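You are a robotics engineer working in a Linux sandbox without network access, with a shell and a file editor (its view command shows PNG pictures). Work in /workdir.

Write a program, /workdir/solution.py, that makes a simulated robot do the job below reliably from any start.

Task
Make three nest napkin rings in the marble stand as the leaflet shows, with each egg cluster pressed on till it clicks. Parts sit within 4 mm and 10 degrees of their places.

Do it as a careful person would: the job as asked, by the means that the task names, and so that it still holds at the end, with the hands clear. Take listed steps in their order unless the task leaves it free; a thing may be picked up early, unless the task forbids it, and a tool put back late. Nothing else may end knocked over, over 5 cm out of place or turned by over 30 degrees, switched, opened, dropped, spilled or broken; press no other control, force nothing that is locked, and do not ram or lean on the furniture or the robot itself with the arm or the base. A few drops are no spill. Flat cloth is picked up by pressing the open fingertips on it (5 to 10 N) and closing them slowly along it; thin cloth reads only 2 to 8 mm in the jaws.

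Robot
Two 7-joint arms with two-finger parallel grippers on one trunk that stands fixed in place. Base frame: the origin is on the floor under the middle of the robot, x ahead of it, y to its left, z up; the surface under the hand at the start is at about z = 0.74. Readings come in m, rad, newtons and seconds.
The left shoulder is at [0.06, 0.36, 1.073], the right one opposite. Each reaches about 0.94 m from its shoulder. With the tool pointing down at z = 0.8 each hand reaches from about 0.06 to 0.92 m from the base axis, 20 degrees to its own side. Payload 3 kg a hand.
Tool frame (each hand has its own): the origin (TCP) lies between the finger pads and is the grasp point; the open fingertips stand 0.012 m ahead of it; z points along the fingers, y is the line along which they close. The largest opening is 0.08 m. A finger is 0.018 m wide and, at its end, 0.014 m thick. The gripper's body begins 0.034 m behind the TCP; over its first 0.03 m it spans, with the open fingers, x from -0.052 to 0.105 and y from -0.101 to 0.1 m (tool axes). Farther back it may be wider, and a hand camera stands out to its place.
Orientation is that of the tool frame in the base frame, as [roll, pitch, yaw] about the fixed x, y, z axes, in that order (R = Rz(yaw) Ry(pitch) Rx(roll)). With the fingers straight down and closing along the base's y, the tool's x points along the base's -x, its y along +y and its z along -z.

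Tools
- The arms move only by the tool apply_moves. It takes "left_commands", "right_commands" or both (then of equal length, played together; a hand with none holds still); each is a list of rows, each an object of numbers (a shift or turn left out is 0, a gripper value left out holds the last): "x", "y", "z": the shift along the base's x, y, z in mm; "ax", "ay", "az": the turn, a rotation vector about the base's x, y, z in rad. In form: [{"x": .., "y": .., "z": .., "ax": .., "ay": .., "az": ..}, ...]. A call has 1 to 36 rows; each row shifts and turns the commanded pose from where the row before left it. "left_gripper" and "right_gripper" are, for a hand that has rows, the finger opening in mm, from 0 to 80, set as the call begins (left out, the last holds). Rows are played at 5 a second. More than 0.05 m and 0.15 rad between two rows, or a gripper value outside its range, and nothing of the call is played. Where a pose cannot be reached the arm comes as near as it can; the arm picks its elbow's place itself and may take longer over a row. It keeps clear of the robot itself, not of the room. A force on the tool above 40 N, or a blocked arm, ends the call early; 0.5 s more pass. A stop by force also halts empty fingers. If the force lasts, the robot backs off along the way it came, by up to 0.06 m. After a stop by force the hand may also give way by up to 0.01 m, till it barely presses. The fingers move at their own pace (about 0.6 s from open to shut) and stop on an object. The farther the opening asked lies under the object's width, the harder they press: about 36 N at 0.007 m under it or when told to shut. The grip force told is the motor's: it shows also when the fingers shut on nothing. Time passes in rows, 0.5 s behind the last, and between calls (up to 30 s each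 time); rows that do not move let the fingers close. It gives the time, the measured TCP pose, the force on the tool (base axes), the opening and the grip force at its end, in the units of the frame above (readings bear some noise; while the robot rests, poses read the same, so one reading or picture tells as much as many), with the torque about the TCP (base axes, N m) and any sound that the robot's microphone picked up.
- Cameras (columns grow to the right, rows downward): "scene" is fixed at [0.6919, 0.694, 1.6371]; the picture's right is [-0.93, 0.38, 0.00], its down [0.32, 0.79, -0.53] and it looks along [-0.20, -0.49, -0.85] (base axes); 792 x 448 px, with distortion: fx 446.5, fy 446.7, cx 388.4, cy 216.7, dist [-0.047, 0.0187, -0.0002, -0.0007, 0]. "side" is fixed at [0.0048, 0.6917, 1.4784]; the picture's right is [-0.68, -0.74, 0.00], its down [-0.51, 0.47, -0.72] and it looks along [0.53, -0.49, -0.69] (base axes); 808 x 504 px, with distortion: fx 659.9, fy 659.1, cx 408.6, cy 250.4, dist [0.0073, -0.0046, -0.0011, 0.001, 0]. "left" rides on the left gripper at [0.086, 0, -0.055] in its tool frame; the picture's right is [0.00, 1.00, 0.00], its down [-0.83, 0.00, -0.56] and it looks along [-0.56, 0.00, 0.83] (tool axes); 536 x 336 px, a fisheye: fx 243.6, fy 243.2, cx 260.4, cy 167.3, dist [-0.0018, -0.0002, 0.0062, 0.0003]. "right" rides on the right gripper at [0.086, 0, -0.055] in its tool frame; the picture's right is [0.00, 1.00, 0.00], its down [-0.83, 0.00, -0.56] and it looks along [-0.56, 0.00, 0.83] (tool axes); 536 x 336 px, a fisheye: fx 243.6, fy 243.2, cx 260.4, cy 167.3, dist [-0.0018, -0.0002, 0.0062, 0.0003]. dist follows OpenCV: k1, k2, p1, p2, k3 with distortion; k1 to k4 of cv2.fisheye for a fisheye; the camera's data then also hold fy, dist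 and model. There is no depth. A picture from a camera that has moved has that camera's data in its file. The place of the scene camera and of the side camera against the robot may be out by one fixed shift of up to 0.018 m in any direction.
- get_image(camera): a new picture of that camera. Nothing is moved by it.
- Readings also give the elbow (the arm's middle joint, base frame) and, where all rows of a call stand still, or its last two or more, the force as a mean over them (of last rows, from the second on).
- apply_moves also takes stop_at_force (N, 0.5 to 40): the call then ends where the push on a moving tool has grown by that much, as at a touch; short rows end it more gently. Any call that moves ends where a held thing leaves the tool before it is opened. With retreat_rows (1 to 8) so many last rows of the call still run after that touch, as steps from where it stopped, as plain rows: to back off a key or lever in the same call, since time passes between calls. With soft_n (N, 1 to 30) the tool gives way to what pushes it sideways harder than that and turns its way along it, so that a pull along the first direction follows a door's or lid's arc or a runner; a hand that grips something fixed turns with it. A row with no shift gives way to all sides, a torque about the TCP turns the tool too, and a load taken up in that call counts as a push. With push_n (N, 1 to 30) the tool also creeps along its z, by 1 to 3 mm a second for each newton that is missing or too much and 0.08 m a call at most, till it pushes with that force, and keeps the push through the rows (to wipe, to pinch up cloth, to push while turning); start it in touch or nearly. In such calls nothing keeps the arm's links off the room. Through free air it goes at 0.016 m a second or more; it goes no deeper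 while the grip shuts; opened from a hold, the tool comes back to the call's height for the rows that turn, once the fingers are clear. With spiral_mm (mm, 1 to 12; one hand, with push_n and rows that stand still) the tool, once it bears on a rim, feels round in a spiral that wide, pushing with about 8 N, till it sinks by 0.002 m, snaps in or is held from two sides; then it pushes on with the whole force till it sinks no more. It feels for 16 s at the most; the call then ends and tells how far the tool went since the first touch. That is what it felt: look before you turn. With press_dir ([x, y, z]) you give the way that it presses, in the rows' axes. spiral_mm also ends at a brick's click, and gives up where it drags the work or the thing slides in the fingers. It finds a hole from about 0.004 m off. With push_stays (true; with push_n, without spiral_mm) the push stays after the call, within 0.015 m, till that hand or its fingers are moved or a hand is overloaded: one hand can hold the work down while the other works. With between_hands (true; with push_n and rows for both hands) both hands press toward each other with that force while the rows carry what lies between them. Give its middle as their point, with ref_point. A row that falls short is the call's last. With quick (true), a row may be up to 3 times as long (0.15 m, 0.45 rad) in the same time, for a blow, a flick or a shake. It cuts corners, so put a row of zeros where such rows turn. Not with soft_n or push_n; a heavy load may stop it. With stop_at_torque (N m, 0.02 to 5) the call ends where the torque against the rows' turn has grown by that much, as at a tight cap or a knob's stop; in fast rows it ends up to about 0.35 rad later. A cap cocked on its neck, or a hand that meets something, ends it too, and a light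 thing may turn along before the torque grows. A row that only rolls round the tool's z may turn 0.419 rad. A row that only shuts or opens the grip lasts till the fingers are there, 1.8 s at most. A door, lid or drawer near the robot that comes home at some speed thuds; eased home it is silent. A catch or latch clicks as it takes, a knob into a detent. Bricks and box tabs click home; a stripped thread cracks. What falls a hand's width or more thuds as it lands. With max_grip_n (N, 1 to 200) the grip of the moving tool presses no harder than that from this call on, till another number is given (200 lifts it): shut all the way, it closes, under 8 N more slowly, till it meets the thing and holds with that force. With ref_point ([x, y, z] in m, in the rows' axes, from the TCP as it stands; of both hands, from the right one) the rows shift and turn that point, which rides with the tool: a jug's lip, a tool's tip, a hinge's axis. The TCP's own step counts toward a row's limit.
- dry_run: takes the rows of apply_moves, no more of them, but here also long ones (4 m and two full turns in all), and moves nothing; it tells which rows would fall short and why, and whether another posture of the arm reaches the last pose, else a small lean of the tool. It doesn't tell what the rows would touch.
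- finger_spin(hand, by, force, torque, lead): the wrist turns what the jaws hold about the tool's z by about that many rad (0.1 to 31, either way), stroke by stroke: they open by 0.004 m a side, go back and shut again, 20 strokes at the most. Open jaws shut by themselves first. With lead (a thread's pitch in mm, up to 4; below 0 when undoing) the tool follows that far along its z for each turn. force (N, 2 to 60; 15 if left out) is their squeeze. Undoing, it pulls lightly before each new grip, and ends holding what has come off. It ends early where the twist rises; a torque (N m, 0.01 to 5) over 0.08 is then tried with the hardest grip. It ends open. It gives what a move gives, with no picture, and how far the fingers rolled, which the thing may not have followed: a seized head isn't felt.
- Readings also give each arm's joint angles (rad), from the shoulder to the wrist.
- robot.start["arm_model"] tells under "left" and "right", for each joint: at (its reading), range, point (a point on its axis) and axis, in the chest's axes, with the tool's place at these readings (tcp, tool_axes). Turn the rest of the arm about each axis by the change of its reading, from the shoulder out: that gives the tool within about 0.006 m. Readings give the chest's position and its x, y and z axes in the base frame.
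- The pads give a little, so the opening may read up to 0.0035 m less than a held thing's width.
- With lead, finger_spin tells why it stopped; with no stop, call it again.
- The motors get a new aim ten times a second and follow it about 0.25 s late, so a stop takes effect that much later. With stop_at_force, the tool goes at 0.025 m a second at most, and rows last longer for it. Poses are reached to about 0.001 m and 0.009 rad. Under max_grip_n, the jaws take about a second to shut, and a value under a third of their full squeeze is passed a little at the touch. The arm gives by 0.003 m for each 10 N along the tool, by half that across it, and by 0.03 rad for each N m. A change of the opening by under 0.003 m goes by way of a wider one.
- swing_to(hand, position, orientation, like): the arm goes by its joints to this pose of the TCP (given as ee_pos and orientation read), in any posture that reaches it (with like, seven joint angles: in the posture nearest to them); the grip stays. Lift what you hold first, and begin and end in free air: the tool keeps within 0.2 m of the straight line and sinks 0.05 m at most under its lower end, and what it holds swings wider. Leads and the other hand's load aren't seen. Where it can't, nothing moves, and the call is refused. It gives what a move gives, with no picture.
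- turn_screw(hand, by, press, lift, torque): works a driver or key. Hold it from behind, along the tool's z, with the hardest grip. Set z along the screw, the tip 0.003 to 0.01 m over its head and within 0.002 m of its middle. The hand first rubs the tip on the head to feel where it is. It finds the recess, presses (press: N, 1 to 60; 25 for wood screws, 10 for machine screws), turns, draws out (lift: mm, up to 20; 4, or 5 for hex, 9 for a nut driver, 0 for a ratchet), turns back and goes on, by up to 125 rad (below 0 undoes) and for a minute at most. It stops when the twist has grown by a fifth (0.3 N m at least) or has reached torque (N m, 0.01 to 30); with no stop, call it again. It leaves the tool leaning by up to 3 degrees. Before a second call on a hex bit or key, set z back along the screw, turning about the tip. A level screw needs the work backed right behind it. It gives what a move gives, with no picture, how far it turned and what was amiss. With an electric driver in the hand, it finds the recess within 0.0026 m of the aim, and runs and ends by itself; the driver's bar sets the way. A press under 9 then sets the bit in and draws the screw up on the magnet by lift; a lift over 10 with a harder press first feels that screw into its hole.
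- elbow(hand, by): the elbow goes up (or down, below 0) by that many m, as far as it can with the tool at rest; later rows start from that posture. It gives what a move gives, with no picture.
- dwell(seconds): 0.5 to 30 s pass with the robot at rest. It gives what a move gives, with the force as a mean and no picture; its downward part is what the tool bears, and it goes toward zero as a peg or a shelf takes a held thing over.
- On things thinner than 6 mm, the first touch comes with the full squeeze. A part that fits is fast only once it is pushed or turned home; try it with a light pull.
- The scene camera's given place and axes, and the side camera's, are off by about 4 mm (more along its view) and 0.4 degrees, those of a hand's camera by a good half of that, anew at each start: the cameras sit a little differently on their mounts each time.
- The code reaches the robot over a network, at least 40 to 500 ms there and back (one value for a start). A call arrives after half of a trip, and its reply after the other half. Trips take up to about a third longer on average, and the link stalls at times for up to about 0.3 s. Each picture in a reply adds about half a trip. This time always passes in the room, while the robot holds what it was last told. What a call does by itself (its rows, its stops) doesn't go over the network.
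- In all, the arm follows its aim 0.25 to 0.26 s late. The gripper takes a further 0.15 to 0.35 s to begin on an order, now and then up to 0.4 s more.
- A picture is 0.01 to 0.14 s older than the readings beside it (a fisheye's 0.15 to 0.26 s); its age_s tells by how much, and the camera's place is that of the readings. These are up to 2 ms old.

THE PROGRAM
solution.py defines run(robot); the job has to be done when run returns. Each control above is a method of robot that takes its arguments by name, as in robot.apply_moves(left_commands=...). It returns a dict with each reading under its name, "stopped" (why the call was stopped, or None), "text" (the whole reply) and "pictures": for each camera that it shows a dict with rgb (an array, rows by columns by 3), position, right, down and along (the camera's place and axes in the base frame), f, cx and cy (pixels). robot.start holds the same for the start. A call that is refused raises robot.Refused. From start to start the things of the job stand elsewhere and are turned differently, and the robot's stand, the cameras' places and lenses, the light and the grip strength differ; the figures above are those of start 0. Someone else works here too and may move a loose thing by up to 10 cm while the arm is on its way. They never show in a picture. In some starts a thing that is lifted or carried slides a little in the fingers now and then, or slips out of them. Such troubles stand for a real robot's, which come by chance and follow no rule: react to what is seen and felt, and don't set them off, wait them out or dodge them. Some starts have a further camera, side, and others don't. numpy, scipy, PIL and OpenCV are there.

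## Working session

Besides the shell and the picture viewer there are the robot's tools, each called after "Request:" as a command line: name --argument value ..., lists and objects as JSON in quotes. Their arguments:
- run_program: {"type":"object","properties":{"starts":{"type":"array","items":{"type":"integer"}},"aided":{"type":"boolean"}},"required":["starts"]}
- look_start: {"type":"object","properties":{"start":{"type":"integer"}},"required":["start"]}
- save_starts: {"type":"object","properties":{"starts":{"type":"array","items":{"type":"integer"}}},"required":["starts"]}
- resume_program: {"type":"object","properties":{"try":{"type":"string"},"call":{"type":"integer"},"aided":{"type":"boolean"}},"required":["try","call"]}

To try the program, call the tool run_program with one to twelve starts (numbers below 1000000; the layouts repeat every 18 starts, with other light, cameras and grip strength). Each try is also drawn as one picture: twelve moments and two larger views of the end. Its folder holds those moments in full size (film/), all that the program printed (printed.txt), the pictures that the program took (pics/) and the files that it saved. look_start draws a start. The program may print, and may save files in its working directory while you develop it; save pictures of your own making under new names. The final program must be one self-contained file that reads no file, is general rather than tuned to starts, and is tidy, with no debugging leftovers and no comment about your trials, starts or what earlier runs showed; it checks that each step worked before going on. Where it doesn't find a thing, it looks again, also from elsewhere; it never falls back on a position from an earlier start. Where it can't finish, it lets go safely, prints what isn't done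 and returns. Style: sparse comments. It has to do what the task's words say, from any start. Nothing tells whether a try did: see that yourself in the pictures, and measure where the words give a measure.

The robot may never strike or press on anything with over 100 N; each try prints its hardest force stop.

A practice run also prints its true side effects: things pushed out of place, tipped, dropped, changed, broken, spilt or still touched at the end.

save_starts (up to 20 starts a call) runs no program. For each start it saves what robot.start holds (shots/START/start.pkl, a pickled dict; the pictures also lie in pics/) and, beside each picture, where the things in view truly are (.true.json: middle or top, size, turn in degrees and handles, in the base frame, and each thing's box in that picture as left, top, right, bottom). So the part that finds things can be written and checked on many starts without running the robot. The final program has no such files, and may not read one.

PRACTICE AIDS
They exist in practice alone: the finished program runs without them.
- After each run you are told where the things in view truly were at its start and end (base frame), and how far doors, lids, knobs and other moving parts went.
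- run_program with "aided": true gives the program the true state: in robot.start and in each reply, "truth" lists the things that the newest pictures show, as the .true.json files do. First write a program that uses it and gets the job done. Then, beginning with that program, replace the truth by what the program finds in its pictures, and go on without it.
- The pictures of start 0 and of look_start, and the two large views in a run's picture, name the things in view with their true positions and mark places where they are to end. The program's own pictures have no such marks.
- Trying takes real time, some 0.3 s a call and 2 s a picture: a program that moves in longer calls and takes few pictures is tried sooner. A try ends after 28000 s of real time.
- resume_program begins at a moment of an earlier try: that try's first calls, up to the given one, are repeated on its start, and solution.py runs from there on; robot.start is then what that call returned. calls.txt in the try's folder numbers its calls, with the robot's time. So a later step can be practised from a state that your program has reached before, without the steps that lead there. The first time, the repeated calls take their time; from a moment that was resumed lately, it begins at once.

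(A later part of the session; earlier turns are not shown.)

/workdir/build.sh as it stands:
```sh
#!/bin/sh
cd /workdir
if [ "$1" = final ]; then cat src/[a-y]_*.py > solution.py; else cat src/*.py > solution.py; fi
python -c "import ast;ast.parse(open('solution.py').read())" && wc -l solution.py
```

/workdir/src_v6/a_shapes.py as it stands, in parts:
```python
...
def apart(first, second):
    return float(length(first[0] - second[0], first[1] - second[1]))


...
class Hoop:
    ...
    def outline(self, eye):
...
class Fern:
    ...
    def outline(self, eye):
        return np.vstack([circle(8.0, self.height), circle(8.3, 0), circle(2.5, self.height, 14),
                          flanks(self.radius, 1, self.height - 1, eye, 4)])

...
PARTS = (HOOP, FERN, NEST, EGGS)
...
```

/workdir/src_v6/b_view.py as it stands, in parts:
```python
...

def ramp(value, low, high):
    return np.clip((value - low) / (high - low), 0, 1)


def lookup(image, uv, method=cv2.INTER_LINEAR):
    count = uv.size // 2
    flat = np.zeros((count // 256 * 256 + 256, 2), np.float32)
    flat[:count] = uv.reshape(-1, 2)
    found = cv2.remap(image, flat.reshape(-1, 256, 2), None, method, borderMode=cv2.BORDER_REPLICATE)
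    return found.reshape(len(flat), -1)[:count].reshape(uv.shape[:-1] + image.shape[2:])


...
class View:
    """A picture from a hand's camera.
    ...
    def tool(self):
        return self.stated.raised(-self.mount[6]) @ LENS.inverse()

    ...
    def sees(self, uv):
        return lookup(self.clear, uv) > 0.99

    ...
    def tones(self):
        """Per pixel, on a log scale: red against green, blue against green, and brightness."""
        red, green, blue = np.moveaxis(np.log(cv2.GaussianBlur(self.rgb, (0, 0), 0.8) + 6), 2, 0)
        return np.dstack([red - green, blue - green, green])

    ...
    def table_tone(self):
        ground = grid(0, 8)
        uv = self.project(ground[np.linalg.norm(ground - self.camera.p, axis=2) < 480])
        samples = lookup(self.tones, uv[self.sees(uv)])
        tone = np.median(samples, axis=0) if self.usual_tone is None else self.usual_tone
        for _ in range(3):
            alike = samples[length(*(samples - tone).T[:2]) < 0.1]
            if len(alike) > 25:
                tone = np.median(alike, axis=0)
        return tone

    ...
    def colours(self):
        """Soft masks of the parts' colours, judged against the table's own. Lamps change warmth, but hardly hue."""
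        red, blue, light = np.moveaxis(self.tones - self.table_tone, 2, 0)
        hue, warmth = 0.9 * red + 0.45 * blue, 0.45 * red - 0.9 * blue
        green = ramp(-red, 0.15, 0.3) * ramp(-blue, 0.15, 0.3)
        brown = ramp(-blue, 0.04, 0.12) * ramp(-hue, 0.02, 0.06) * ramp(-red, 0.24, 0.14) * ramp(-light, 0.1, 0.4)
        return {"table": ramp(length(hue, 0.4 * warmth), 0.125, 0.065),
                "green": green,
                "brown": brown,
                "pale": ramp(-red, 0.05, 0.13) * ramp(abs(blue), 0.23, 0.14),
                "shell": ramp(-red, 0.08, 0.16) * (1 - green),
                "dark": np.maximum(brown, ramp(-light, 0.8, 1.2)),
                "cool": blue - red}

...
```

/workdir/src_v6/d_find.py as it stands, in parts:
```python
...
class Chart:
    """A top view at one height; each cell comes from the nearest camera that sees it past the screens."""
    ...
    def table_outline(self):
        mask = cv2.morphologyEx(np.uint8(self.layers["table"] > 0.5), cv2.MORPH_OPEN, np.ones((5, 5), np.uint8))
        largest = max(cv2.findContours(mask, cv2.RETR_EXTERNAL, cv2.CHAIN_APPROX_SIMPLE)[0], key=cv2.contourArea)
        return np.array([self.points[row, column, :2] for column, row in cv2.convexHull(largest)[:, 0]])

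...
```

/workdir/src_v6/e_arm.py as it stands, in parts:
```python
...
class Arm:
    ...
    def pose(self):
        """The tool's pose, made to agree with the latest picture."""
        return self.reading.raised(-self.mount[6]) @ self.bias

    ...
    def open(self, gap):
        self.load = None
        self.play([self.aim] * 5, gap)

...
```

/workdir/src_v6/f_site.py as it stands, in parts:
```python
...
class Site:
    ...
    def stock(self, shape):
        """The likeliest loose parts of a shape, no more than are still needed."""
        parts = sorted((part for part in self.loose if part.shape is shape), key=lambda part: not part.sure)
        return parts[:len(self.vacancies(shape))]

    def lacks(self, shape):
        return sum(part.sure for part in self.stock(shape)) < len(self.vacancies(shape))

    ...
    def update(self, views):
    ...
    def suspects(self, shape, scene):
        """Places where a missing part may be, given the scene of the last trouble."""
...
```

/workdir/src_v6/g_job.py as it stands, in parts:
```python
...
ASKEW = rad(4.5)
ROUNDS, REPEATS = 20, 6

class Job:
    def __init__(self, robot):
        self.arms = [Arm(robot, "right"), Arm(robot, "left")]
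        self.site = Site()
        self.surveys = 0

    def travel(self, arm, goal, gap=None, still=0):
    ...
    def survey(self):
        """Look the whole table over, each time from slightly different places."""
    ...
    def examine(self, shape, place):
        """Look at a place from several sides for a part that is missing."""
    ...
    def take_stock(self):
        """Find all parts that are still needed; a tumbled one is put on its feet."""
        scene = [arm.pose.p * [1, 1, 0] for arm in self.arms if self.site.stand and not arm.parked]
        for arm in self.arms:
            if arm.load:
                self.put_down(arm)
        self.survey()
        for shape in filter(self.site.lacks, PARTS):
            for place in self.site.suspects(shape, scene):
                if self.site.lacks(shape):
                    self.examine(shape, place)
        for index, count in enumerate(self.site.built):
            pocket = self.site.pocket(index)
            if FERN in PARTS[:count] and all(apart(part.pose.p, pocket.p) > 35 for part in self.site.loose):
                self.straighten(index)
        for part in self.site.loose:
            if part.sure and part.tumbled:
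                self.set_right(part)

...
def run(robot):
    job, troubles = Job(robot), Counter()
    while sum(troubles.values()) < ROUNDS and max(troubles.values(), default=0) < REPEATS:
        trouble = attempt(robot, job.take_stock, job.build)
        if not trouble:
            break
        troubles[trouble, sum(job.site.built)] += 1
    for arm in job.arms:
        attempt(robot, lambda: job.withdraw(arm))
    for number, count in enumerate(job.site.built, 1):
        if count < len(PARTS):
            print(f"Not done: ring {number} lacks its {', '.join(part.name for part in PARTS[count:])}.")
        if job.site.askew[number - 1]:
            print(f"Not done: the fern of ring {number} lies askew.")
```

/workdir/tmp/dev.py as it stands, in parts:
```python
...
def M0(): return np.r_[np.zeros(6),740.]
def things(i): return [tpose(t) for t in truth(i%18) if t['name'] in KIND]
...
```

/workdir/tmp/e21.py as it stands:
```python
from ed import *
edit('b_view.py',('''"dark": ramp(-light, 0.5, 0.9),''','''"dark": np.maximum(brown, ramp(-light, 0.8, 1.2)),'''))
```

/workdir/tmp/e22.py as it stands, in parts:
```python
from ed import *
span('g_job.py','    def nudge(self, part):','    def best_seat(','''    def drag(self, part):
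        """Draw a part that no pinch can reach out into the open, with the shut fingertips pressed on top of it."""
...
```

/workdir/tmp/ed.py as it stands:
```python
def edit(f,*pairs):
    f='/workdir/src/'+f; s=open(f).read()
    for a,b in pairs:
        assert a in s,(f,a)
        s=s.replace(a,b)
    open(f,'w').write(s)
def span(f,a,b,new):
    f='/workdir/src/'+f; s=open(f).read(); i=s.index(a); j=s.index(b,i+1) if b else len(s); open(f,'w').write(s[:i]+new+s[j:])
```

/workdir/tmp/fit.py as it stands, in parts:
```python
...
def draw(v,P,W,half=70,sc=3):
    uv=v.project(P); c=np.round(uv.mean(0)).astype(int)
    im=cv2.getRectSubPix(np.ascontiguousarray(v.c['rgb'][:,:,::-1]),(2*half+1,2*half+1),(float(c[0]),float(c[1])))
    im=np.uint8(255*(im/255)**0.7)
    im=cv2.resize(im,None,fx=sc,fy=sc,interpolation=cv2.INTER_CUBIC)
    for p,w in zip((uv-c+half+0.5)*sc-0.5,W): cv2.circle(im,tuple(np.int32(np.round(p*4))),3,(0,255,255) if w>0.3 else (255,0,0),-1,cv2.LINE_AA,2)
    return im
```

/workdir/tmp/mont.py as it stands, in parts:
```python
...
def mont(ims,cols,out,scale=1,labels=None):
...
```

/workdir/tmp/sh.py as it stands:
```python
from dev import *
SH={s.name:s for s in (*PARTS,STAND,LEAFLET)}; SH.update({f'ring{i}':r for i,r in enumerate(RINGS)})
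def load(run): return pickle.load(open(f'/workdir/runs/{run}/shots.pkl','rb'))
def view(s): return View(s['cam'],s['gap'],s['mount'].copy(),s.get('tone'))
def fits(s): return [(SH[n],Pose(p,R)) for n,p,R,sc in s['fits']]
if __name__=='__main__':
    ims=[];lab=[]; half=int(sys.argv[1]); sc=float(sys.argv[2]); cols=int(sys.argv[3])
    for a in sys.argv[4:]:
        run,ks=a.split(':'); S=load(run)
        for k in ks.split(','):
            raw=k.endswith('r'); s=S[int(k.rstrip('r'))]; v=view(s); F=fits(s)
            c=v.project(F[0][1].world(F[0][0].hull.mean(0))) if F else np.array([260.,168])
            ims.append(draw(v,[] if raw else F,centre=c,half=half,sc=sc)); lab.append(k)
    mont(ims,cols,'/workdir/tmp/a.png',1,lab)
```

```bash
cd /workdir; ./build.sh final; ls -la runs/035_start105 | head -12; ls runs/035_start105/pics | head -3; head -c 900 runs/035_start105/printed.txt; echo; grep -v -E "\]     [lr] |look " runs/035_start105/log.txt | grep -v -E "^      0\.[0-9]+ " | head -75 | cut -c1-190
```

```text
1897 solution.py
total 908732
drwxr-xr-x   4 agent agent      4096 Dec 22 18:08 .
drwxr-xr-x 162 agent agent      4096 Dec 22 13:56 ..
-rw-r--r--   1 agent agent    146652 Jan  1  1970 calls.txt
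drwxr-xr-x   2 agent agent      4096 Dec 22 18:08 film
-rw-r--r--   1 agent agent   1484179 Jan  1  1970 film.png
-rw-r--r--   1 agent agent    746661 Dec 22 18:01 log.txt
drwxr-xr-x   2 agent agent    126976 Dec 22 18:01 pics
-rw-r--r--   1 agent agent      3223 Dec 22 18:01 printed.txt
-rw-r--r--   1 agent agent 927899771 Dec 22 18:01 shots.pkl
-rw-r--r--   1 agent agent     96365 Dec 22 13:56 solution.py
000_left.json
000_left.png
000_right.json
xh29t121 xh25t86 xh23t89 xh25t57 xh25t73 xh28t119 xh30t115 xh3t26 xh20t55 xh30t124 xf24t75 xf20t75 xf24t75 xf17t58 xf17t59 xf19t59 xf13t61 xf15t60 xn3t51 xn3t91 xn3t107 xn2t106 xn1t112 xn9t114 xn1t109 xn3t58 xn5t104 xe22t57 xe22t40 xe19t61 xe20t64 xe22t58 xe17t63 xe19t60 xe65t2 xe16t58 no hoop was found that a hand can take
xh51t0 xh24t168 xh15t69 xh2t91 xh17t85 xh19t113 xh26t39 xh30t3 xh19t87 xh23t92 xh27t107 xh22t93 xh31t127 xh30t116 xf78t0 xf75t1 xn1t15 xn47t4 xe21t92 xe20t69 xe18t54 xe5t59 xe1t61 xe20t57 xe18t59 xe23t59 xe62t2 xe20t65 xe19t65 xe18t54 xe21t66 the hoop is no longer where it was
xh52t0 xf0t75 xf75t0 xf72t1 xn13t65 xn6t115 the right hand didn't get to where it was sent
the right hand didn't get to where it was sent
xh19t27 xh10t135 xh4t84 xh28t126 xh25t165 xh22t100 xh20t106 xh27t105 xh32t124 xf1t75 xf17t59 xf21t75 xf24t75 xf14t60 xn3t51 xn15t108 xn18t108 xn3t121 xn1t109 
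[16 30s] site stand [586.4 278.    0. ] yaw -73.9 tilt 0.0 leaflet [804.  280.5   0. ] yaw 1.0 tilt 0.0 
      nest [651.6 -68.5   0. ] yaw 0.0 tilt 0.0 True 
      fern [729.6 366.3   0. ] yaw 92.6 tilt 0.0 True 
      egg cluster [775.3  -0.    0. ] yaw -25.7 tilt 0.0 True 
      nest [706.9  68.6   0. ] yaw 0.0 tilt 0.0 True 
      egg cluster [708.8 268.2   0. ] yaw -52.8 tilt 0.0 True 
      hoop [419.  277.6   0. ] yaw 88.8 tilt 0.0 True
[31 59s] calibrate [-0.62, 0.56, -2.65, -0.18, 0.12, 0.15, 740.9] [('ring0', 4), ('ring0', 5), ('ring0', 5), ('fern', 4), ('egg cluster', 5)]
[31 59s] calibrate [-0.7, 0.55, -2.74, -0.18, 0.16, 0.15, 740.86] [('ring0', 5), ('ring0', 5), ('ring0', 5), ('fern', 4), ('egg cluster', 5)]
[48 96s] TUMBLED hoop [480. 292.  10.] 
[62 135s] TUMBLED hoop [520. 308.  10.] 
[76 175s] TUMBLED hoop [532. 256.  10.] 
[90 213s] TUMBLED hoop [660. 276.  10.] 
[104 252s] TUMBLED hoop [572.5 326.    0. ] 
[118 291s] TUMBLED hoop [600.2 229.9   0. ] 
[133 329s] TUMBLED hoop [621.  157.9   0. ] 
[153 378s] TUMBLED hoop [491.4 354.6   0. ] 
[167 419s] TUMBLED hoop [546.9 162.5   0. ] 
[181 457s] TUMBLED hoop [681.4 201.3   0. ] 
[195 496s] TUMBLED fern [572.5 326.    0. ] 
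[209 530s] TUMBLED fern [600.2 229.9   0. ] 
[223 564s] TUMBLED fern [621.  157.9   0. ] 
[241 605s] TUMBLED fern [491.4 354.6   0. ] 
[255 638s] TUMBLED fern [519.1 258.6   0. ] 
[269 672s] TUMBLED fern [546.9 162.5   0. ] 
[283 706s] TUMBLED fern [653.6 297.4   0. ] 
[297 740s] TUMBLED fern [681.4 201.3   0. ] 
[315 782s] TUMBLED nest [384. 136.  10.] 
[329 816s] TUMBLED nest [572.5 326.    0. ] 
[343 850s] TUMBLED nest [600.2 229.9   0. ] 
[358 886s] TUMBLED nest [621.  157.9   0. ] 
[373 922s] TUMBLED nest [491.4 354.6   0. ] 
[387 957s] TUMBLED nest [519.1 258.6   0. ] 
[401 992s] TUMBLED nest [546.9 162.5   0. ] 
[415 1025s] TUMBLED nest [653.6 297.4   0. ] 
[429 1060s] TUMBLED nest [681.4 201.3   0. ] 
[443 1094s] TUMBLED egg cluster [532. 256.  10.] 
[457 1130s] TUMBLED egg cluster [520. 308.  10.] 
[471 1166s] TUMBLED egg cluster [572.5 326.    0. ] 
[485 1202s] TUMBLED egg cluster [600.2 229.9   0. ] 
[500 1238s] TUMBLED egg cluster [621.  157.9   0. ] 
[518 1282s] TUMBLED egg cluster [491.4 354.6   0. ] 
[532 1316s] TUMBLED egg cluster [546.9 162.5   0. ] 
[546 1351s] TUMBLED egg cluster [653.6 297.4   0. ] 
[560 1386s] TUMBLED egg cluster [681.4 201.3   0. ] 
[564 1399s] fit hoop [419.3 276.4   0. ] yaw 87.8 tilt 0.0 off [-1.3  0.4  0. ] rot [ 0. -0.  1.] score 0.58 e 0.58 c 0.78 n 139
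[567 1402s] fit hoop [419.4 276.4   0. ] yaw 88.3 tilt 0.0 off [ 0.   0.1 -0. ] rot [-0.  -0.  -0.5] score 0.53 e 0.67 c 0.55 n 132
[567 1402s] APPROACH True hoop [419.4 276.4   0. ] yaw 88.3 tilt 0.0 left  [419.4 276.4  44. ] yaw -91.7 tilt 0.0
[571 1413s] GRIP hoop [419.4 276.4   0. ] yaw 88.3 tilt 0.0 left width 22 cost 0.0 rest [0. 0. 0.] yaw 0.0 tilt 0.0 tool [419.4 276.4  44. ] yaw -91.7 tilt 0.0
[573 1418s] fit hoop [581.9 380.9  40.5] yaw 106.2 tilt 0.5 off [0.5 0.2 0.3] rot [ 0.   0.3 -0.2] score 0.51 e 0.71 c 0.29 n 92
[573 1418s] fit ring0 [558.6 375.    0. ] yaw -74.4 tilt 0.0 off [0.9 0.2 0. ] rot [-0.  -0.   0.5] score 0.81 e 0.92 c 0.62 n 79
[577 1426s] LOWER hoop True [0.1 0.1 0.1]
[580 1429s] fit hoop [558.7 375.1  11. ] yaw 105.5 tilt 0.0 off [ 0.   0.2 -0. ] rot [ 0.  -0.   0.1] score 0.75 e 0.75 c 1.00 n 133
[580 1429s] SETBACK no hoop was found that a hand can take
[606 1486s] site stand [586.2 277.4   0. ] yaw -74.1 tilt 0.0 leaflet [805.4 281.1   0. ] yaw 0.8 tilt 0.0 
      fern [728.9 462.2   0. ] yaw 159.5 tilt 0.0 False 
      nest [651.  -70.6   0. ] yaw 0.0 tilt 0.0 True 
      nest [706.9  68.    0. ] yaw 0.0 tilt 0.0 True 
      egg cluster [775.8  -1.2   0. ] yaw -25.1 tilt 0.0 True 
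      fern [704.  639.7   0. ] yaw 97.8 tilt 0.0 False 
      fern [730.2 365.8   0. ] yaw 92.5 tilt 0.0 True 
      egg cluster [708.9 270.3   0. ] yaw -53.3 tilt 0.0 True 
      hoop [661.5 536.3   0. ] yaw 56.6 tilt 0.0 False 
      hoop [228.5 -65.2   0. ] yaw -39.4 tilt 0.0 False
[619 1515s] TUMBLED hoop [661.5 536.3   0. ] 
[641 1559s] TUMBLED hoop [228.5 -65.2   0. ] 
[655 1596s] TUMBLED hoop [558.3 374.1   0. ] 
[672 1643s] TUMBLED hoop [488. 348.  10.] 
[687 1681s] TUMBLED hoop [640. 364.  10.] 
[704 1725s] TUMBLED hoop [500. 308.  10.] 
[719 1763s] TUMBLED hoop [648. 316.  10.] 
[733 1801s] TUMBLED hoop [572.4 325.5   0. ] 
[748 1839s] TUMBLED hoop [626.  392.8   0. ] 
[762 1876s] TUMBLED hoop [518.8 258.2   0. ] 
[776 1913s] TUMBLED hoop [599.9 229.4   0. ] 
```

```bash
cd /workdir; grep -E "SETBACK|calibrate" runs/035_start105/log.txt | cut -c1-200; grep -B4 "SETBACK" runs/035_start109/log.txt | cut -c1-330; grep -m2 -B4 "didn't get to" runs/035_start105/log.txt | cut -c1-330
```

```text
[31 59s] calibrate [-0.62, 0.56, -2.65, -0.18, 0.12, 0.15, 740.9] [('ring0', 4), ('ring0', 5), ('ring0', 5), ('fern', 4), ('egg cluster', 5)]
[31 59s] calibrate [-0.7, 0.55, -2.74, -0.18, 0.16, 0.15, 740.86] [('ring0', 5), ('ring0', 5), ('ring0', 5), ('fern', 4), ('egg cluster', 5)]
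[580 1429s] SETBACK no hoop was found that a hand can take
[1104 2731s] SETBACK the hoop is no longer where it was
[1240 3037s] calibrate [-0.52, 0.58, 4.3, -0.68, -0.57, -0.15, 739.66] [('ring0', 4), ('nest', 3), ('egg cluster', 5), ('nest', 5)]
[1240 3037s] calibrate [-0.55, 0.71, 4.4, -0.67, -0.54, -0.2, 739.78] [('ring0', 4), ('nest', 3), ('egg cluster', 5), ('nest', 5)]
[1245 3051s] SETBACK the right hand didn't get to where it was sent
[1280 3128s] SETBACK the right hand didn't get to where it was sent
[1721 4220s] SETBACK the hoop is no longer where it was
[2637 6464s] SETBACK no hoop was found that a hand can take
[3217 7994s] SETBACK no hoop was found that a hand can take
[3777 9375s] SETBACK a stray egg cluster has been put down anew
[3886 9645s] SETBACK the right hand didn't get to where it was sent
[4197 10392s] SETBACK no hoop was found that a hand can take
[4646 11516s] SETBACK no hoop was found that a hand can take
[4983 12340s] SETBACK the hoop is no longer where it was
[5275 13092s] SETBACK no hoop was found that a hand can take
[5687 14094s] SETBACK no nest was found that a hand can take
[5752 14253s] SETBACK the right hand didn't get to where it was sent
[231 476s] fit nest [593.6 -54.6   0. ] yaw 0.0 tilt 0.0 off [0.2 0.3 0. ] rot [0. 0. 0.] score 0.68 e 0.68 c 0.94 n 132
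[231 476s] APPROACH True nest [593.6 -54.6   0. ] yaw 0.0 tilt 0.0 right  [592.2 -54.1  16.1] yaw 160.0 tilt 12.0
[232 478s]     r 3 [ 0.1 -0.3  0. ] {} -> [593.1 -53.1 798.9] gap 69.9 F [0.5, 0.1, -0.7] q3 0.187 elb -0.2664  
[233 481s]     r 14 [  0.   0. -42.] {'stop_at_force': 4} -> [592.9 -53.6 767.7] gap 69.9 F [-0.4, 0.1, -0.2] q3 0.152 elb -0.2554 stopped in row 13 (right hand): the force on the tool changed by as much as was asked; the commanded pose now lies on the row's line, as far along as the tool got 
[233 481s] SETBACK the right hand didn't get to where it was sent
[1241 3040s]     r 3 [ 0.   0.  24.8] {} -> [708.2  30.1 879.6] gap 80.1 F [-0.6, 0.2, -0.1] q3 -0.367 elb -0.1714  
[1243 3045s]     r 15 [-232.7  168.8    0.2] {'right_gripper': 80.0} -> [475.7 198.2 880. ] gap 80.1 F [0.6, -0.2, 0.2] q3 0.009 elb -0.1543  
[1244 3050s]     r 15 [-231.8  168.4    0.1] {'right_gripper': 80.0} -> [254.  358.9 880.7] gap 80.1 F [-0.2, 0.0, 0.0] q3 1.414 elb -0.1185  ['right hand out of reach, approached as far as the arm can: row 14 (row 14: the arm would meet the other arm; short by 0.009 m and 0.035 rad)']
[1245 3051s]     r 4 [-9.1  8.5 -5.5] {'right_gripper': 80.0} -> [254.1 358.8 880.7] gap 80.1 F [-0.5, -0.3, 0.8] q3 1.414 elb -0.1171  ['right hand out of reach, approached as far as the arm can: row 1 (row 1: the arm would meet the other arm; short by 0.004 m and 0.017 rad)']
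[1245 3051s] SETBACK the right hand didn't get to where it was sent
--
[1276 3119s]     r 7 [ 2.6 11.6  0.1] {'right_gripper': 80.0} -> [249.3 347.6 874.7] gap 80.1 F [-0.3, -0.4, 0.4] q3 0.888 elb -0.0981  
[1278 3123s]     r 7 [ 2.6 11.6  0.5] {'right_gripper': 80.0} -> [252.  359.9 875.6] gap 80.1 F [-0.3, -0.5, -0.6] q3 0.265 elb -0.0698  
[1279 3123s] look 406 right [253.3 360.3 135.4] yaw 19.9 tilt 19.7 bias [-1.4 -0.1 -0.1] [ 0.1 -0.   0. ]
[1280 3128s]     r 14 [-0.  -0.4 14.6] {'right_gripper': 80.0} -> [251.4 359.7 875.8] gap 80.1 F [0.4, 0.1, 0.4] q3 1.292 elb -0.1177  ['right hand out of reach, approached as far as the arm can: row 9 (row 9: the arm would meet the other arm; short by 0.001 m and 0.087 rad)']
[1280 3128s] SETBACK the right hand didn't get to where it was sent
```

```bash
cd /workdir/tmp; cat fin.py | head -30; ls ../runs/035_start105/pics | head -24 | tr '\n' ' '; cat > t60.py <<'E'
from sh import *
S=load('035_start105')
idx=[i for i in range(len(S)-5) if [s['side'][0] for s in S[i:i+6]]==list('rrllll') and all(abs(view(s).tool.p[2]-220)<12 for s in S[i:i+6])]
print(idx)
pickle.dump([S[i:i+6] for i in idx],open('s105.pkl','wb'))
V=[view(s) for s in S[:6]]
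print([s['tone'] for s in S[:3]]); print([v.table_tone for v in V])
c=Chart(V,0); print(c.table_outline())
ims=[draw(v,[],half=0,sc=1) for v in V]+[cv2.cvtColor(np.uint8(255*v.colours['table']),cv2.COLOR_GRAY2BGR) for v in V]
mont(ims,3,'/workdir/tmp/a.png',0.8,['']*12)
E
timeout 120 python t60.py
```

```text
from dev import *
import json,glob,os
from PIL import Image
def pics(run):
    out=[]
    for f in glob.glob(f'/workdir/runs/{run}/pics/*.json'):
        b=os.path.basename(f)[:-5]; n,side=b.split('_')
        if side in('left','right') and int(n)>0: out.append((int(n),side,f))
    return sorted(out)
def pic(f):
    d=json.load(open(f)); d['rgb']=np.array(Image.open(f[:-5]+'.png').convert('RGB')); return d
def V(f,gap=80,mount=None,tone=None): return View(pic(f),gap,np.r_[np.zeros(6),740.] if mount is None else mount,tone)
if __name__=='__main__':
    run=sys.argv[1]; a,b=int(sys.argv[2]),int(sys.argv[3])
    T={int(l.split()[0]):l.split()[1] for l in open(f'/workdir/runs/{run}/calls.txt')}
    for n,side,f in pics(run):
        if a<=n<=b:
            t=V(f).tool; print(n,T.get(n),side[0],t.p.round(0),round(np.degrees(Pose(R=t.R@DOWN).yaw)),round(180-np.degrees(t.tilt)),end=' | ')
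000_left.json 000_left.png 000_right.json 000_right.png 000_scene.json 000_scene.png 000_side.json 000_side.png 002_right.json 002_right.png 005_right.json 005_right.png 009_left.json 009_left.png 012_left.json 012_left.png 015_left.json 015_left.png 017_left.json 017_left.png 025_left.json 025_left.png 029_left.json 029_left.png [0, 195, 360, 399, 407, 529, 794, 990, 1135, 1166, 1249, 1374, 1463, 1546, 1665, 1682]
[array([ 0.38, -0.03,  4.91], dtype=float32), array([ 0.38, -0.03,  4.91], dtype=float32), array([ 0.29, -0.05,  5.27], dtype=float32)]
[array([ 0.4 , -0.04,  4.85], dtype=float32), array([ 0.38, -0.03,  4.99], dtype=float32), array([ 0.24, -0.05,  5.32], dtype=float32), array([ 0.39, -0.06,  5.17], dtype=float32), array([ 0.26, -0.07,  5.3 ], dtype=float32), array([ 0.27, -0.05,  5.29], dtype=float32)]
[[ 272.  188.]
 [ 296.  304.]
 [ 344.  420.]
 [ 464.  512.]
 [ 512.  536.]
 [ 528.  536.]
 [ 772.  352.]
 [1048.   32.]
 [1052.   20.]
 [1052.  -92.]
 [1048. -344.]
 [ 896. -348.]
 [ 296. -348.]
 [ 272. -132.]]
```

View /workdir/tmp/a.png

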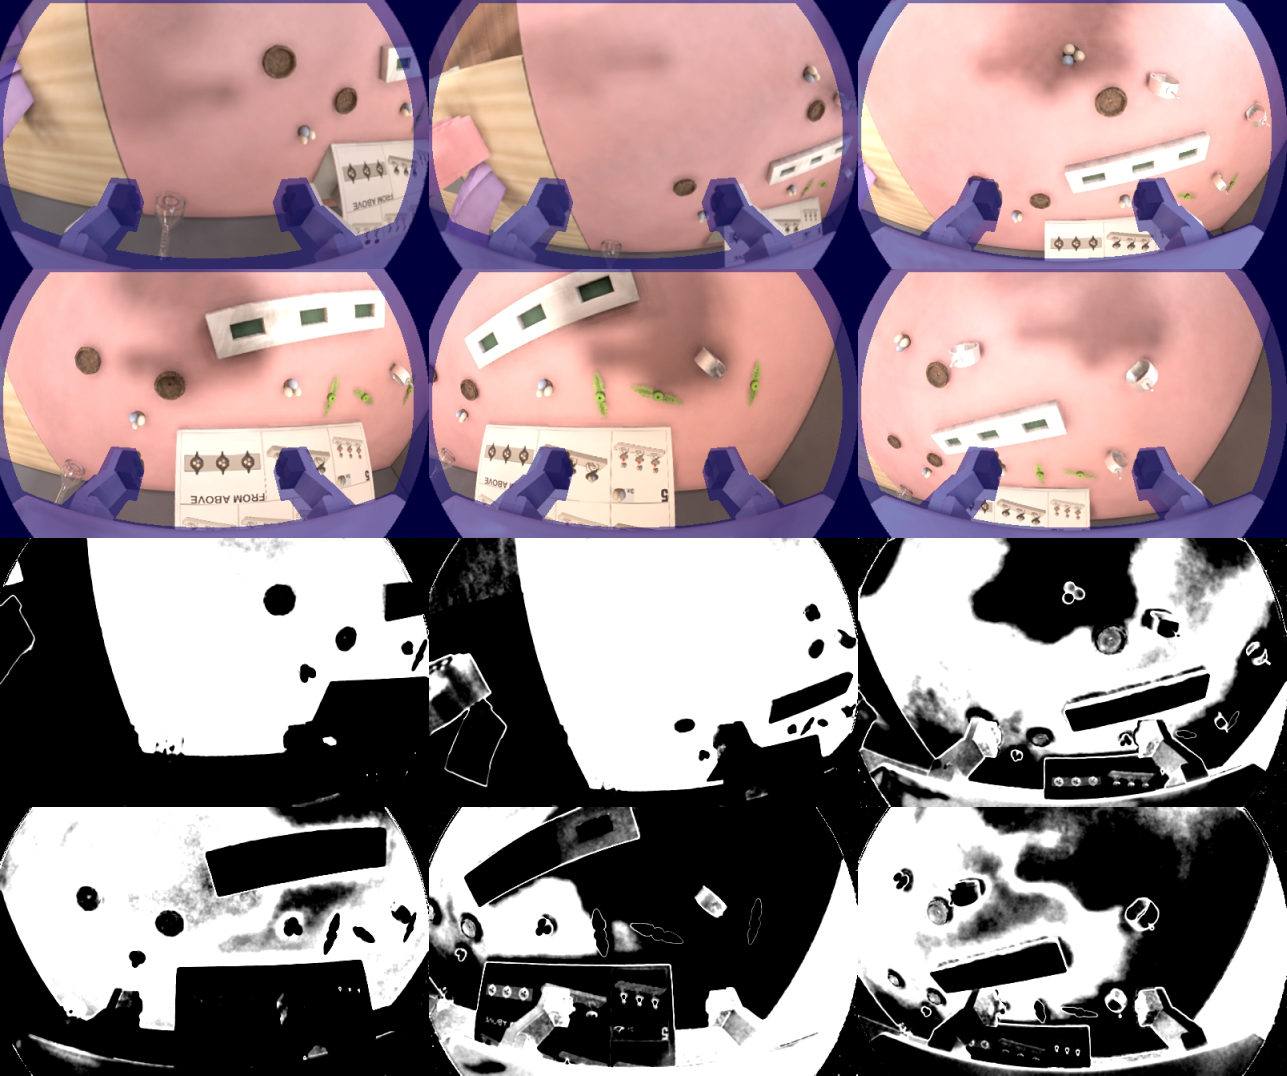

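```bash
cd /workdir/tmp; cat > e24.py <<'E'
from ed import *
edit('b_view.py',
('''        samples = lookup(self.tones, uv[self.sees(uv)])
''','''        uv = uv[self.sees(uv)]
        reds = lookup(self.rgb, uv)[:, 0]
        samples = lookup(self.tones, uv[reds <= max(GLARE, np.percentile(reds, 20))])
'''),
('''        red, blue, light = np.moveaxis(self.tones - self.table_tone, 2, 0)
''','''        red, blue, light = np.moveaxis(self.tones - self.table_tone, 2, 0)
        washed_out = self.tones[..., 2] + self.table_tone[0] - np.float32(np.log(255 + 6))
        red = red + np.clip(washed_out, 0, 0.55 * abs(self.table_tone[0]))
'''),
('''

def ramp(''','''GLARE = 245


def ramp('''))
edit('g_job.py',
('''ROUNDS, REPEATS = 20, 6''','''ROUNDS, REPEATS, SEARCHES = 20, 6, 40'''),
('''        self.surveys = 0
''','''        self.surveys = self.searches = 0
'''),
('''        self.survey()
        for shape in filter(self.site.lacks, PARTS):
            for place in self.site.suspects(shape, scene):
                if self.site.lacks(shape):
                    self.examine(shape, place)
''','''        self.survey()
        for shape in filter(self.site.lacks, PARTS):
            places = [part.pose.p for part in self.site.stock(shape) if not part.sure]
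            if PARTS.index(shape) == min(self.site.built):
                places = self.site.suspects(shape, scene)
            for place in places:
                if self.site.lacks(shape):
                    self.searches += 1
                    self.examine(shape, place)
'''),
('''        """Find all parts that are still needed; a tumbled one is put on its feet."""''',
'''        """Find the parts that are still needed, searching hardest for the next kind, and right any tumbled one."""'''),
('''    while sum(troubles.values()) < ROUNDS and max(troubles.values(), default=0) < REPEATS:''',
'''    while sum(troubles.values()) < ROUNDS and max(troubles.values(), default=0) < REPEATS and job.searches < SEARCHES:'''))
E
python e24.py; sed -n 1,10p ../src/b_view.py
cat > t61.py <<'E'
from sh import *
from multiprocessing import Pool
from PIL import Image
import json
def tone(run,side):
    f=f'/workdir/runs/{run}/pics/000_{side}'; d=json.load(open(f+'.json')); d['rgb']=np.array(Image.open(f+'.png').convert('RGB'))
    return View(d,80,M0()).table_tone
def one(a):
    n,k=a; run=f'035_start{n}'
    S=pickle.load(open('s105.pkl','rb'))[k] if n==105 else load(run)[:6]
    T={s:tone(run,s) for s in ('left','right')}
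    V=[View(s['cam'],s['gap'],s['mount'].copy(),T[s['side']]) for s in S]; site=Site()
    if k: site.built=[1,0,0]
    try: site.update(V)
    except Setback as e: return print(a,e)
    sure=[p for p in site.loose if p.sure]
    miss=[s.name for s,p in things(n) if s in PARTS and not any(q.shape is s and apart(q.pose.p,p.p)<15 for q in sure)]
    print(a,'tones',np.array([T['left'][0]]+[v.table_tone[0] for v in V]),'outline',site.outline.min(0),site.outline.max(0),'sure',len(sure),'of',len(site.loose),'miss',miss,flush=True)
if __name__=='__main__': Pool(2).map(one,[(105,k) for k in range(4)]+[(n,0) for n in (103,104,106,107,108,109,110,111,112,113,114)],1)
E
OMP_NUM_THREADS=1 timeout 150 python t61.py
```

```text
# Pictures.

LENS = Pose([86.0, 0.0, -55.0], np.array([[0, 1, 0], [-0.8268, 0, -0.5625], [-0.5625, 0, 0.8268]]).T)
GLARE = 245


def ramp(value, low, high):
    return np.clip((value - low) / (high - low), 0, 1)
(105, 0) tones [0.4  0.4  0.38 0.44 0.44 0.48 0.43] outline [ 272. -348.] [1052.  844.] sure 12 of 12 miss []
(105, 1) tones [0.4  0.4  0.37 0.43 0.42 0.45 0.42] outline [ 232. -352.] [1096.  848.] sure 11 of 13 miss ['hoop']
(105, 2) tones [0.4  0.4  0.37 0.43 0.44 0.47 0.41] outline [ 232. -348.] [1056.  852.] sure 11 of 14 miss ['hoop', 'hoop']
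(105, 3) tones [0.4  0.4  0.37 0.44 0.45 0.45 0.43] outline [ 272. -348.] [1096.  852.] sure 10 of 10 miss ['hoop', 'hoop']
(104, 0) tones [0.41 0.42 0.35 0.4  0.4  0.47 0.38] outline [ 272. -504.] [1060.  704.] sure 12 of 12 miss []
(103, 0) tones [0.41 0.38 0.36 0.42 0.43 0.38 0.4 ] outline [ 272. -456.] [1052.  744.] sure 12 of 12 miss []
(106, 0) tones [0.38 0.42 0.4  0.36 0.4  0.43 0.38] outline [ 272. -396.] [1056.  808.] sure 12 of 12 miss []
(107, 0) tones [0.39 0.43 0.39 0.39 0.42 0.42 0.41] outline [ 292. -400.] [1096.  804.] sure 12 of 12 miss []
(108, 0) tones [0.34 0.41 0.4  0.35 0.36 0.39 0.34] outline [ 272. -348.] [1048.  852.] sure 12 of 12 miss []
(109, 0) tones [0.32 0.37 0.35 0.32 0.34 0.29 0.29] outline [ 340. -504.] [1096.  696.] sure 12 of 13 miss []
(110, 0) tones [0.43 0.5  0.49 0.43 0.45 0.46 0.42] outline [ 272. -396.] [1052.  800.] sure 12 of 12 miss []
(111, 0) tones [0.42 0.41 0.39 0.4  0.42 0.41 0.4 ] outline [ 272. -556.] [1052.  648.] sure 12 of 12 miss []
(112, 0) tones [0.35 0.41 0.35 0.34 0.36 0.39 0.36] outline [ 296. -496.] [1096.  696.] sure 12 of 12 miss []
(113, 0) tones [0.35 0.4  0.38 0.34 0.37 0.37 0.35] outline [ 272. -500.] [1048.  696.] sure 12 of 12 miss []
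(114, 0) tones [0.41 0.49 0.48 0.4  0.41 0.4  0.4 ] outline [ 272. -500.] [1056.  708.] sure 12 of 12 miss []
```

```bash
cd /workdir; ./build.sh final; cp solution.py final_v2.py; awk 'length>120{print FILENAME": "FNR}' solution.py; grep -c -E "pickle|_log|open\('" solution.py
```

```text
1906 solution.py
0
```

Request:
run_program --starts '[115,116,117,118]' --aided false

```text
start 115: the program ran to its end; ended at 543 s after 291 calls; force stops 0; side effects: none; picture: runs/036_start115/film.png
truly, at the start (base frame, m): marble stand middle [0.585, 0.18, 0.751], turned -78.0 degrees; steel hoop middle [0.694, 0.051, 0.773], turned -96.0 degrees; fern sprig middle [0.756, 0.185, 0.744], turned 113.0 degrees; twig nest middle [0.443, 0.212, 0.747], turned 97.0 degrees; steel hoop middle [0.441, 0.149, 0.773], turned 165.0 degrees; fern sprig middle [0.713, 0.454, 0.744], turned 139.0 degrees; twig nest middle [0.452, 0.065, 0.747], turned 33.0 degrees; steel hoop middle [0.577, 0.383, 0.773], turned 151.0 degrees; fern sprig middle [0.384, 0.366, 0.744], turned -84.0 degrees; twig nest middle [0.794, -0.111, 0.747], turned -177.0 degrees; egg cluster middle [0.691, -0.154, 0.753], turned 90.0 degrees; egg cluster middle [0.866, -0.175, 0.753], turned 48.0 degrees; egg cluster middle [0.71, -0.082, 0.753], turned -76.0 degrees; leaflet middle [0.928, 0.162, 0.873], turned -91.0 degrees; bud vase middle [0.97, -0.36, 0.815], turned -70.0 degrees
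truly, at the end (base frame, m): marble stand middle [0.585, 0.18, 0.751], turned -78.0 degrees; steel hoop middle [0.606, 0.081, 0.784], turned -78.0 degrees; fern sprig middle [0.564, 0.278, 0.803], turned 102.0 degrees; twig nest middle [0.584, 0.179, 0.814], turned 49.0 degrees; steel hoop middle [0.585, 0.179, 0.784], turned 102.0 degrees; fern sprig middle [0.584, 0.179, 0.803], turned 102.0 degrees; twig nest middle [0.564, 0.278, 0.814], turned 44.0 degrees; steel hoop middle [0.564, 0.278, 0.784], turned 102.0 degrees; fern sprig middle [0.606, 0.081, 0.803], turned -78.0 degrees; twig nest middle [0.607, 0.081, 0.814], turned -165.0 degrees; egg cluster middle [0.585, 0.177, 0.825], turned -78.0 degrees; egg cluster middle [0.607, 0.079, 0.825], turned -78.0 degrees; egg cluster middle [0.564, 0.276, 0.825], turned -78.0 degrees

start 116: the program ran to its end; ended at 2758 s after 1291 calls; force stops 0; side effects: none; picture: runs/036_start116/film.png
truly, at the start (base frame, m): marble stand middle [0.605, 0.05, 0.751], turned -90.0 degrees; steel hoop middle [0.614, 0.341, 0.773], turned 23.0 degrees; fern sprig middle [0.476, 0.092, 0.744], turned 129.0 degrees; twig nest middle [0.52, -0.014, 0.747], turned -179.0 degrees; steel hoop middle [0.729, 0.041, 0.773], turned -30.0 degrees; fern sprig middle [0.41, 0.257, 0.744], turned 109.0 degrees; twig nest middle [0.704, -0.151, 0.747], turned -70.0 degrees; steel hoop middle [0.69, 0.28, 0.773], turned 178.0 degrees; fern sprig middle [0.527, 0.228, 0.744], turned 90.0 degrees; twig nest middle [0.712, 0.155, 0.747], turned -15.0 degrees; egg cluster middle [0.419, -0.147, 0.753], turned -157.0 degrees; egg cluster middle [0.734, -0.07, 0.753], turned -136.0 degrees; egg cluster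 middle [0.48, -0.217, 0.753], turned 52.0 degrees; leaflet middle [0.917, 0.062, 0.873], turned -90.0 degrees
truly, at the end (base frame, m): marble stand middle [0.515, 0.042, 0.751], turned -57.0 degrees; steel hoop middle [0.461, 0.125, 0.784], turned -56.0 degrees; fern sprig middle [0.444, 0.054, 0.744], turned -164.0 degrees; twig nest middle [0.492, -0.028, 0.747], turned -175.0 degrees; steel hoop middle [0.729, 0.041, 0.773], turned -30.0 degrees; fern sprig middle [0.41, 0.257, 0.744], turned 109.0 degrees; twig nest middle [0.704, -0.151, 0.747], turned -70.0 degrees; steel hoop middle [0.44, 0.117, 0.796], turned 124.0 degrees; fern sprig middle [0.527, 0.228, 0.744], turned 90.0 degrees; twig nest middle [0.712, 0.155, 0.747], turned -15.0 degrees; egg cluster middle [0.419, -0.147, 0.753], turned -157.0 degrees; egg cluster middle [0.734, -0.07, 0.753], turned -136.0 degrees; egg cluster middle [0.48, -0.217, 0.753], turned 52.0 degrees
the hoop slipped out of the fingers
the stand is no longer where it was
the stand is no longer where it was
the hoop slipped out of the fingers
the left hand didn't get to where it was sent
the left hand didn't get to where it was sent
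Not done: ring 1 lacks its hoop, fern, nest, egg cluster.
Not done: ring 2 lacks its hoop, fern, nest, egg cluster.
Not done: ring 3 lacks its hoop, fern, nest, egg cluster.

start 117: the program ran to its end; ended at 745 s after 318 calls; force stops 0; side effects: none; picture: runs/036_start117/film.png
truly, at the start (base frame, m): marble stand middle [0.59, 0.35, 0.751], turned 88.0 degrees; steel hoop middle [0.67, 0.279, 0.773], turned -69.0 degrees; fern sprig middle [0.513, 0.103, 0.744], turned -137.0 degrees; twig nest middle [0.732, -0.112, 0.747], turned 53.0 degrees; steel hoop middle [0.751, 0.342, 0.773], turned 81.0 degrees; fern sprig middle [0.415, 0.428, 0.744], turned 160.0 degrees; twig nest middle [0.447, -0.044, 0.747], turned -21.0 degrees; steel hoop middle [0.623, 0.146, 0.773], turned -60.0 degrees; fern sprig middle [0.43, 0.307, 0.744], turned -119.0 degrees; twig nest middle [0.726, 0.028, 0.747], turned -106.0 degrees; egg cluster middle [0.653, 0.012, 0.753], turned 173.0 degrees; egg cluster middle [0.562, -0.005, 0.753], turned -9.0 degrees; egg cluster middle [0.742, 0.174, 0.753], turned 79.0 degrees
truly, at the end (base frame, m): marble stand middle [0.59, 0.349, 0.751], turned 88.0 degrees; steel hoop middle [0.589, 0.35, 0.784], turned -92.0 degrees; fern sprig middle [0.586, 0.248, 0.803], turned -91.0 degrees; twig nest middle [0.586, 0.248, 0.814], turned 51.0 degrees; steel hoop middle [0.586, 0.248, 0.784], turned 88.0 degrees; fern sprig middle [0.589, 0.349, 0.803], turned -91.0 degrees; twig nest middle [0.589, 0.35, 0.814], turned 37.0 degrees; steel hoop middle [0.592, 0.449, 0.784], turned -92.0 degrees; fern sprig middle [0.592, 0.449, 0.803], turned -92.0 degrees; twig nest middle [0.592, 0.449, 0.814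], turned -109.0 degrees; egg cluster middle [0.592, 0.447, 0.825], turned -92.0 degrees; egg cluster middle [0.589, 0.348, 0.825], turned -92.0 degrees; egg cluster middle [0.586, 0.246, 0.825], turned -91.0 degrees

start 118: the program ran to its end; ended at 625 s after 314 calls; force stops 0; side effects: none; picture: runs/036_start118/film.png
truly, at the start (base frame, m): marble stand middle [0.605, 0.2, 0.751], turned -90.0 degrees; steel hoop middle [0.451, 0.329, 0.773], turned -10.0 degrees; fern sprig middle [0.711, 0.369, 0.744], turned -54.0 degrees; twig nest middle [0.711, 0.034, 0.747], turned 79.0 degrees; steel hoop middle [0.707, 0.162, 0.773], turned 36.0 degrees; fern sprig middle [0.519, 0.423, 0.744], turned 35.0 degrees; twig nest middle [0.733, 0.267, 0.747], turned -152.0 degrees; steel hoop middle [0.762, 0.505, 0.773], turned 77.0 degrees; fern sprig middle [0.481, 0.186, 0.744], turned -35.0 degrees; twig nest middle [0.847, -0.116, 0.747], turned 29.0 degrees; egg cluster middle [0.552, -0.044, 0.753], turned 146.0 degrees; egg cluster middle [0.646, -0.013, 0.753], turned 156.0 degrees; egg cluster middle [0.612, -0.189, 0.753], turned 95.0 degrees; leaflet middle [0.905, 0.256, 0.873], turned -91.0 degrees
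truly, at the end (base frame, m): marble stand middle [0.605, 0.2, 0.751], turned -90.0 degrees; steel hoop middle [0.605, 0.299, 0.784], turned -91.0 degrees; fern sprig middle [0.604, 0.1, 0.803], turned 90.0 degrees; twig nest middle [0.605, 0.299, 0.814], turned 109.0 degrees; steel hoop middle [0.605, 0.2, 0.784], turned 90.0 degrees; fern sprig middle [0.605, 0.2, 0.803], turned 90.0 degrees; twig nest middle [0.605, 0.2, 0.814], turned -63.0 degrees; steel hoop middle [0.604, 0.1, 0.784], turned 90.0 degrees; fern sprig middle [0.604, 0.299, 0.803], turned 93.0 degrees; twig nest middle [0.604, 0.1, 0.814], turned 88.0 degrees; egg cluster middle [0.605, 0.297, 0.825], turned -90.0 degrees; egg cluster middle [0.605, 0.198, 0.825], turned -90.0 degrees; egg cluster middle [0.604, 0.098, 0.825], turned -90.0 degrees
```

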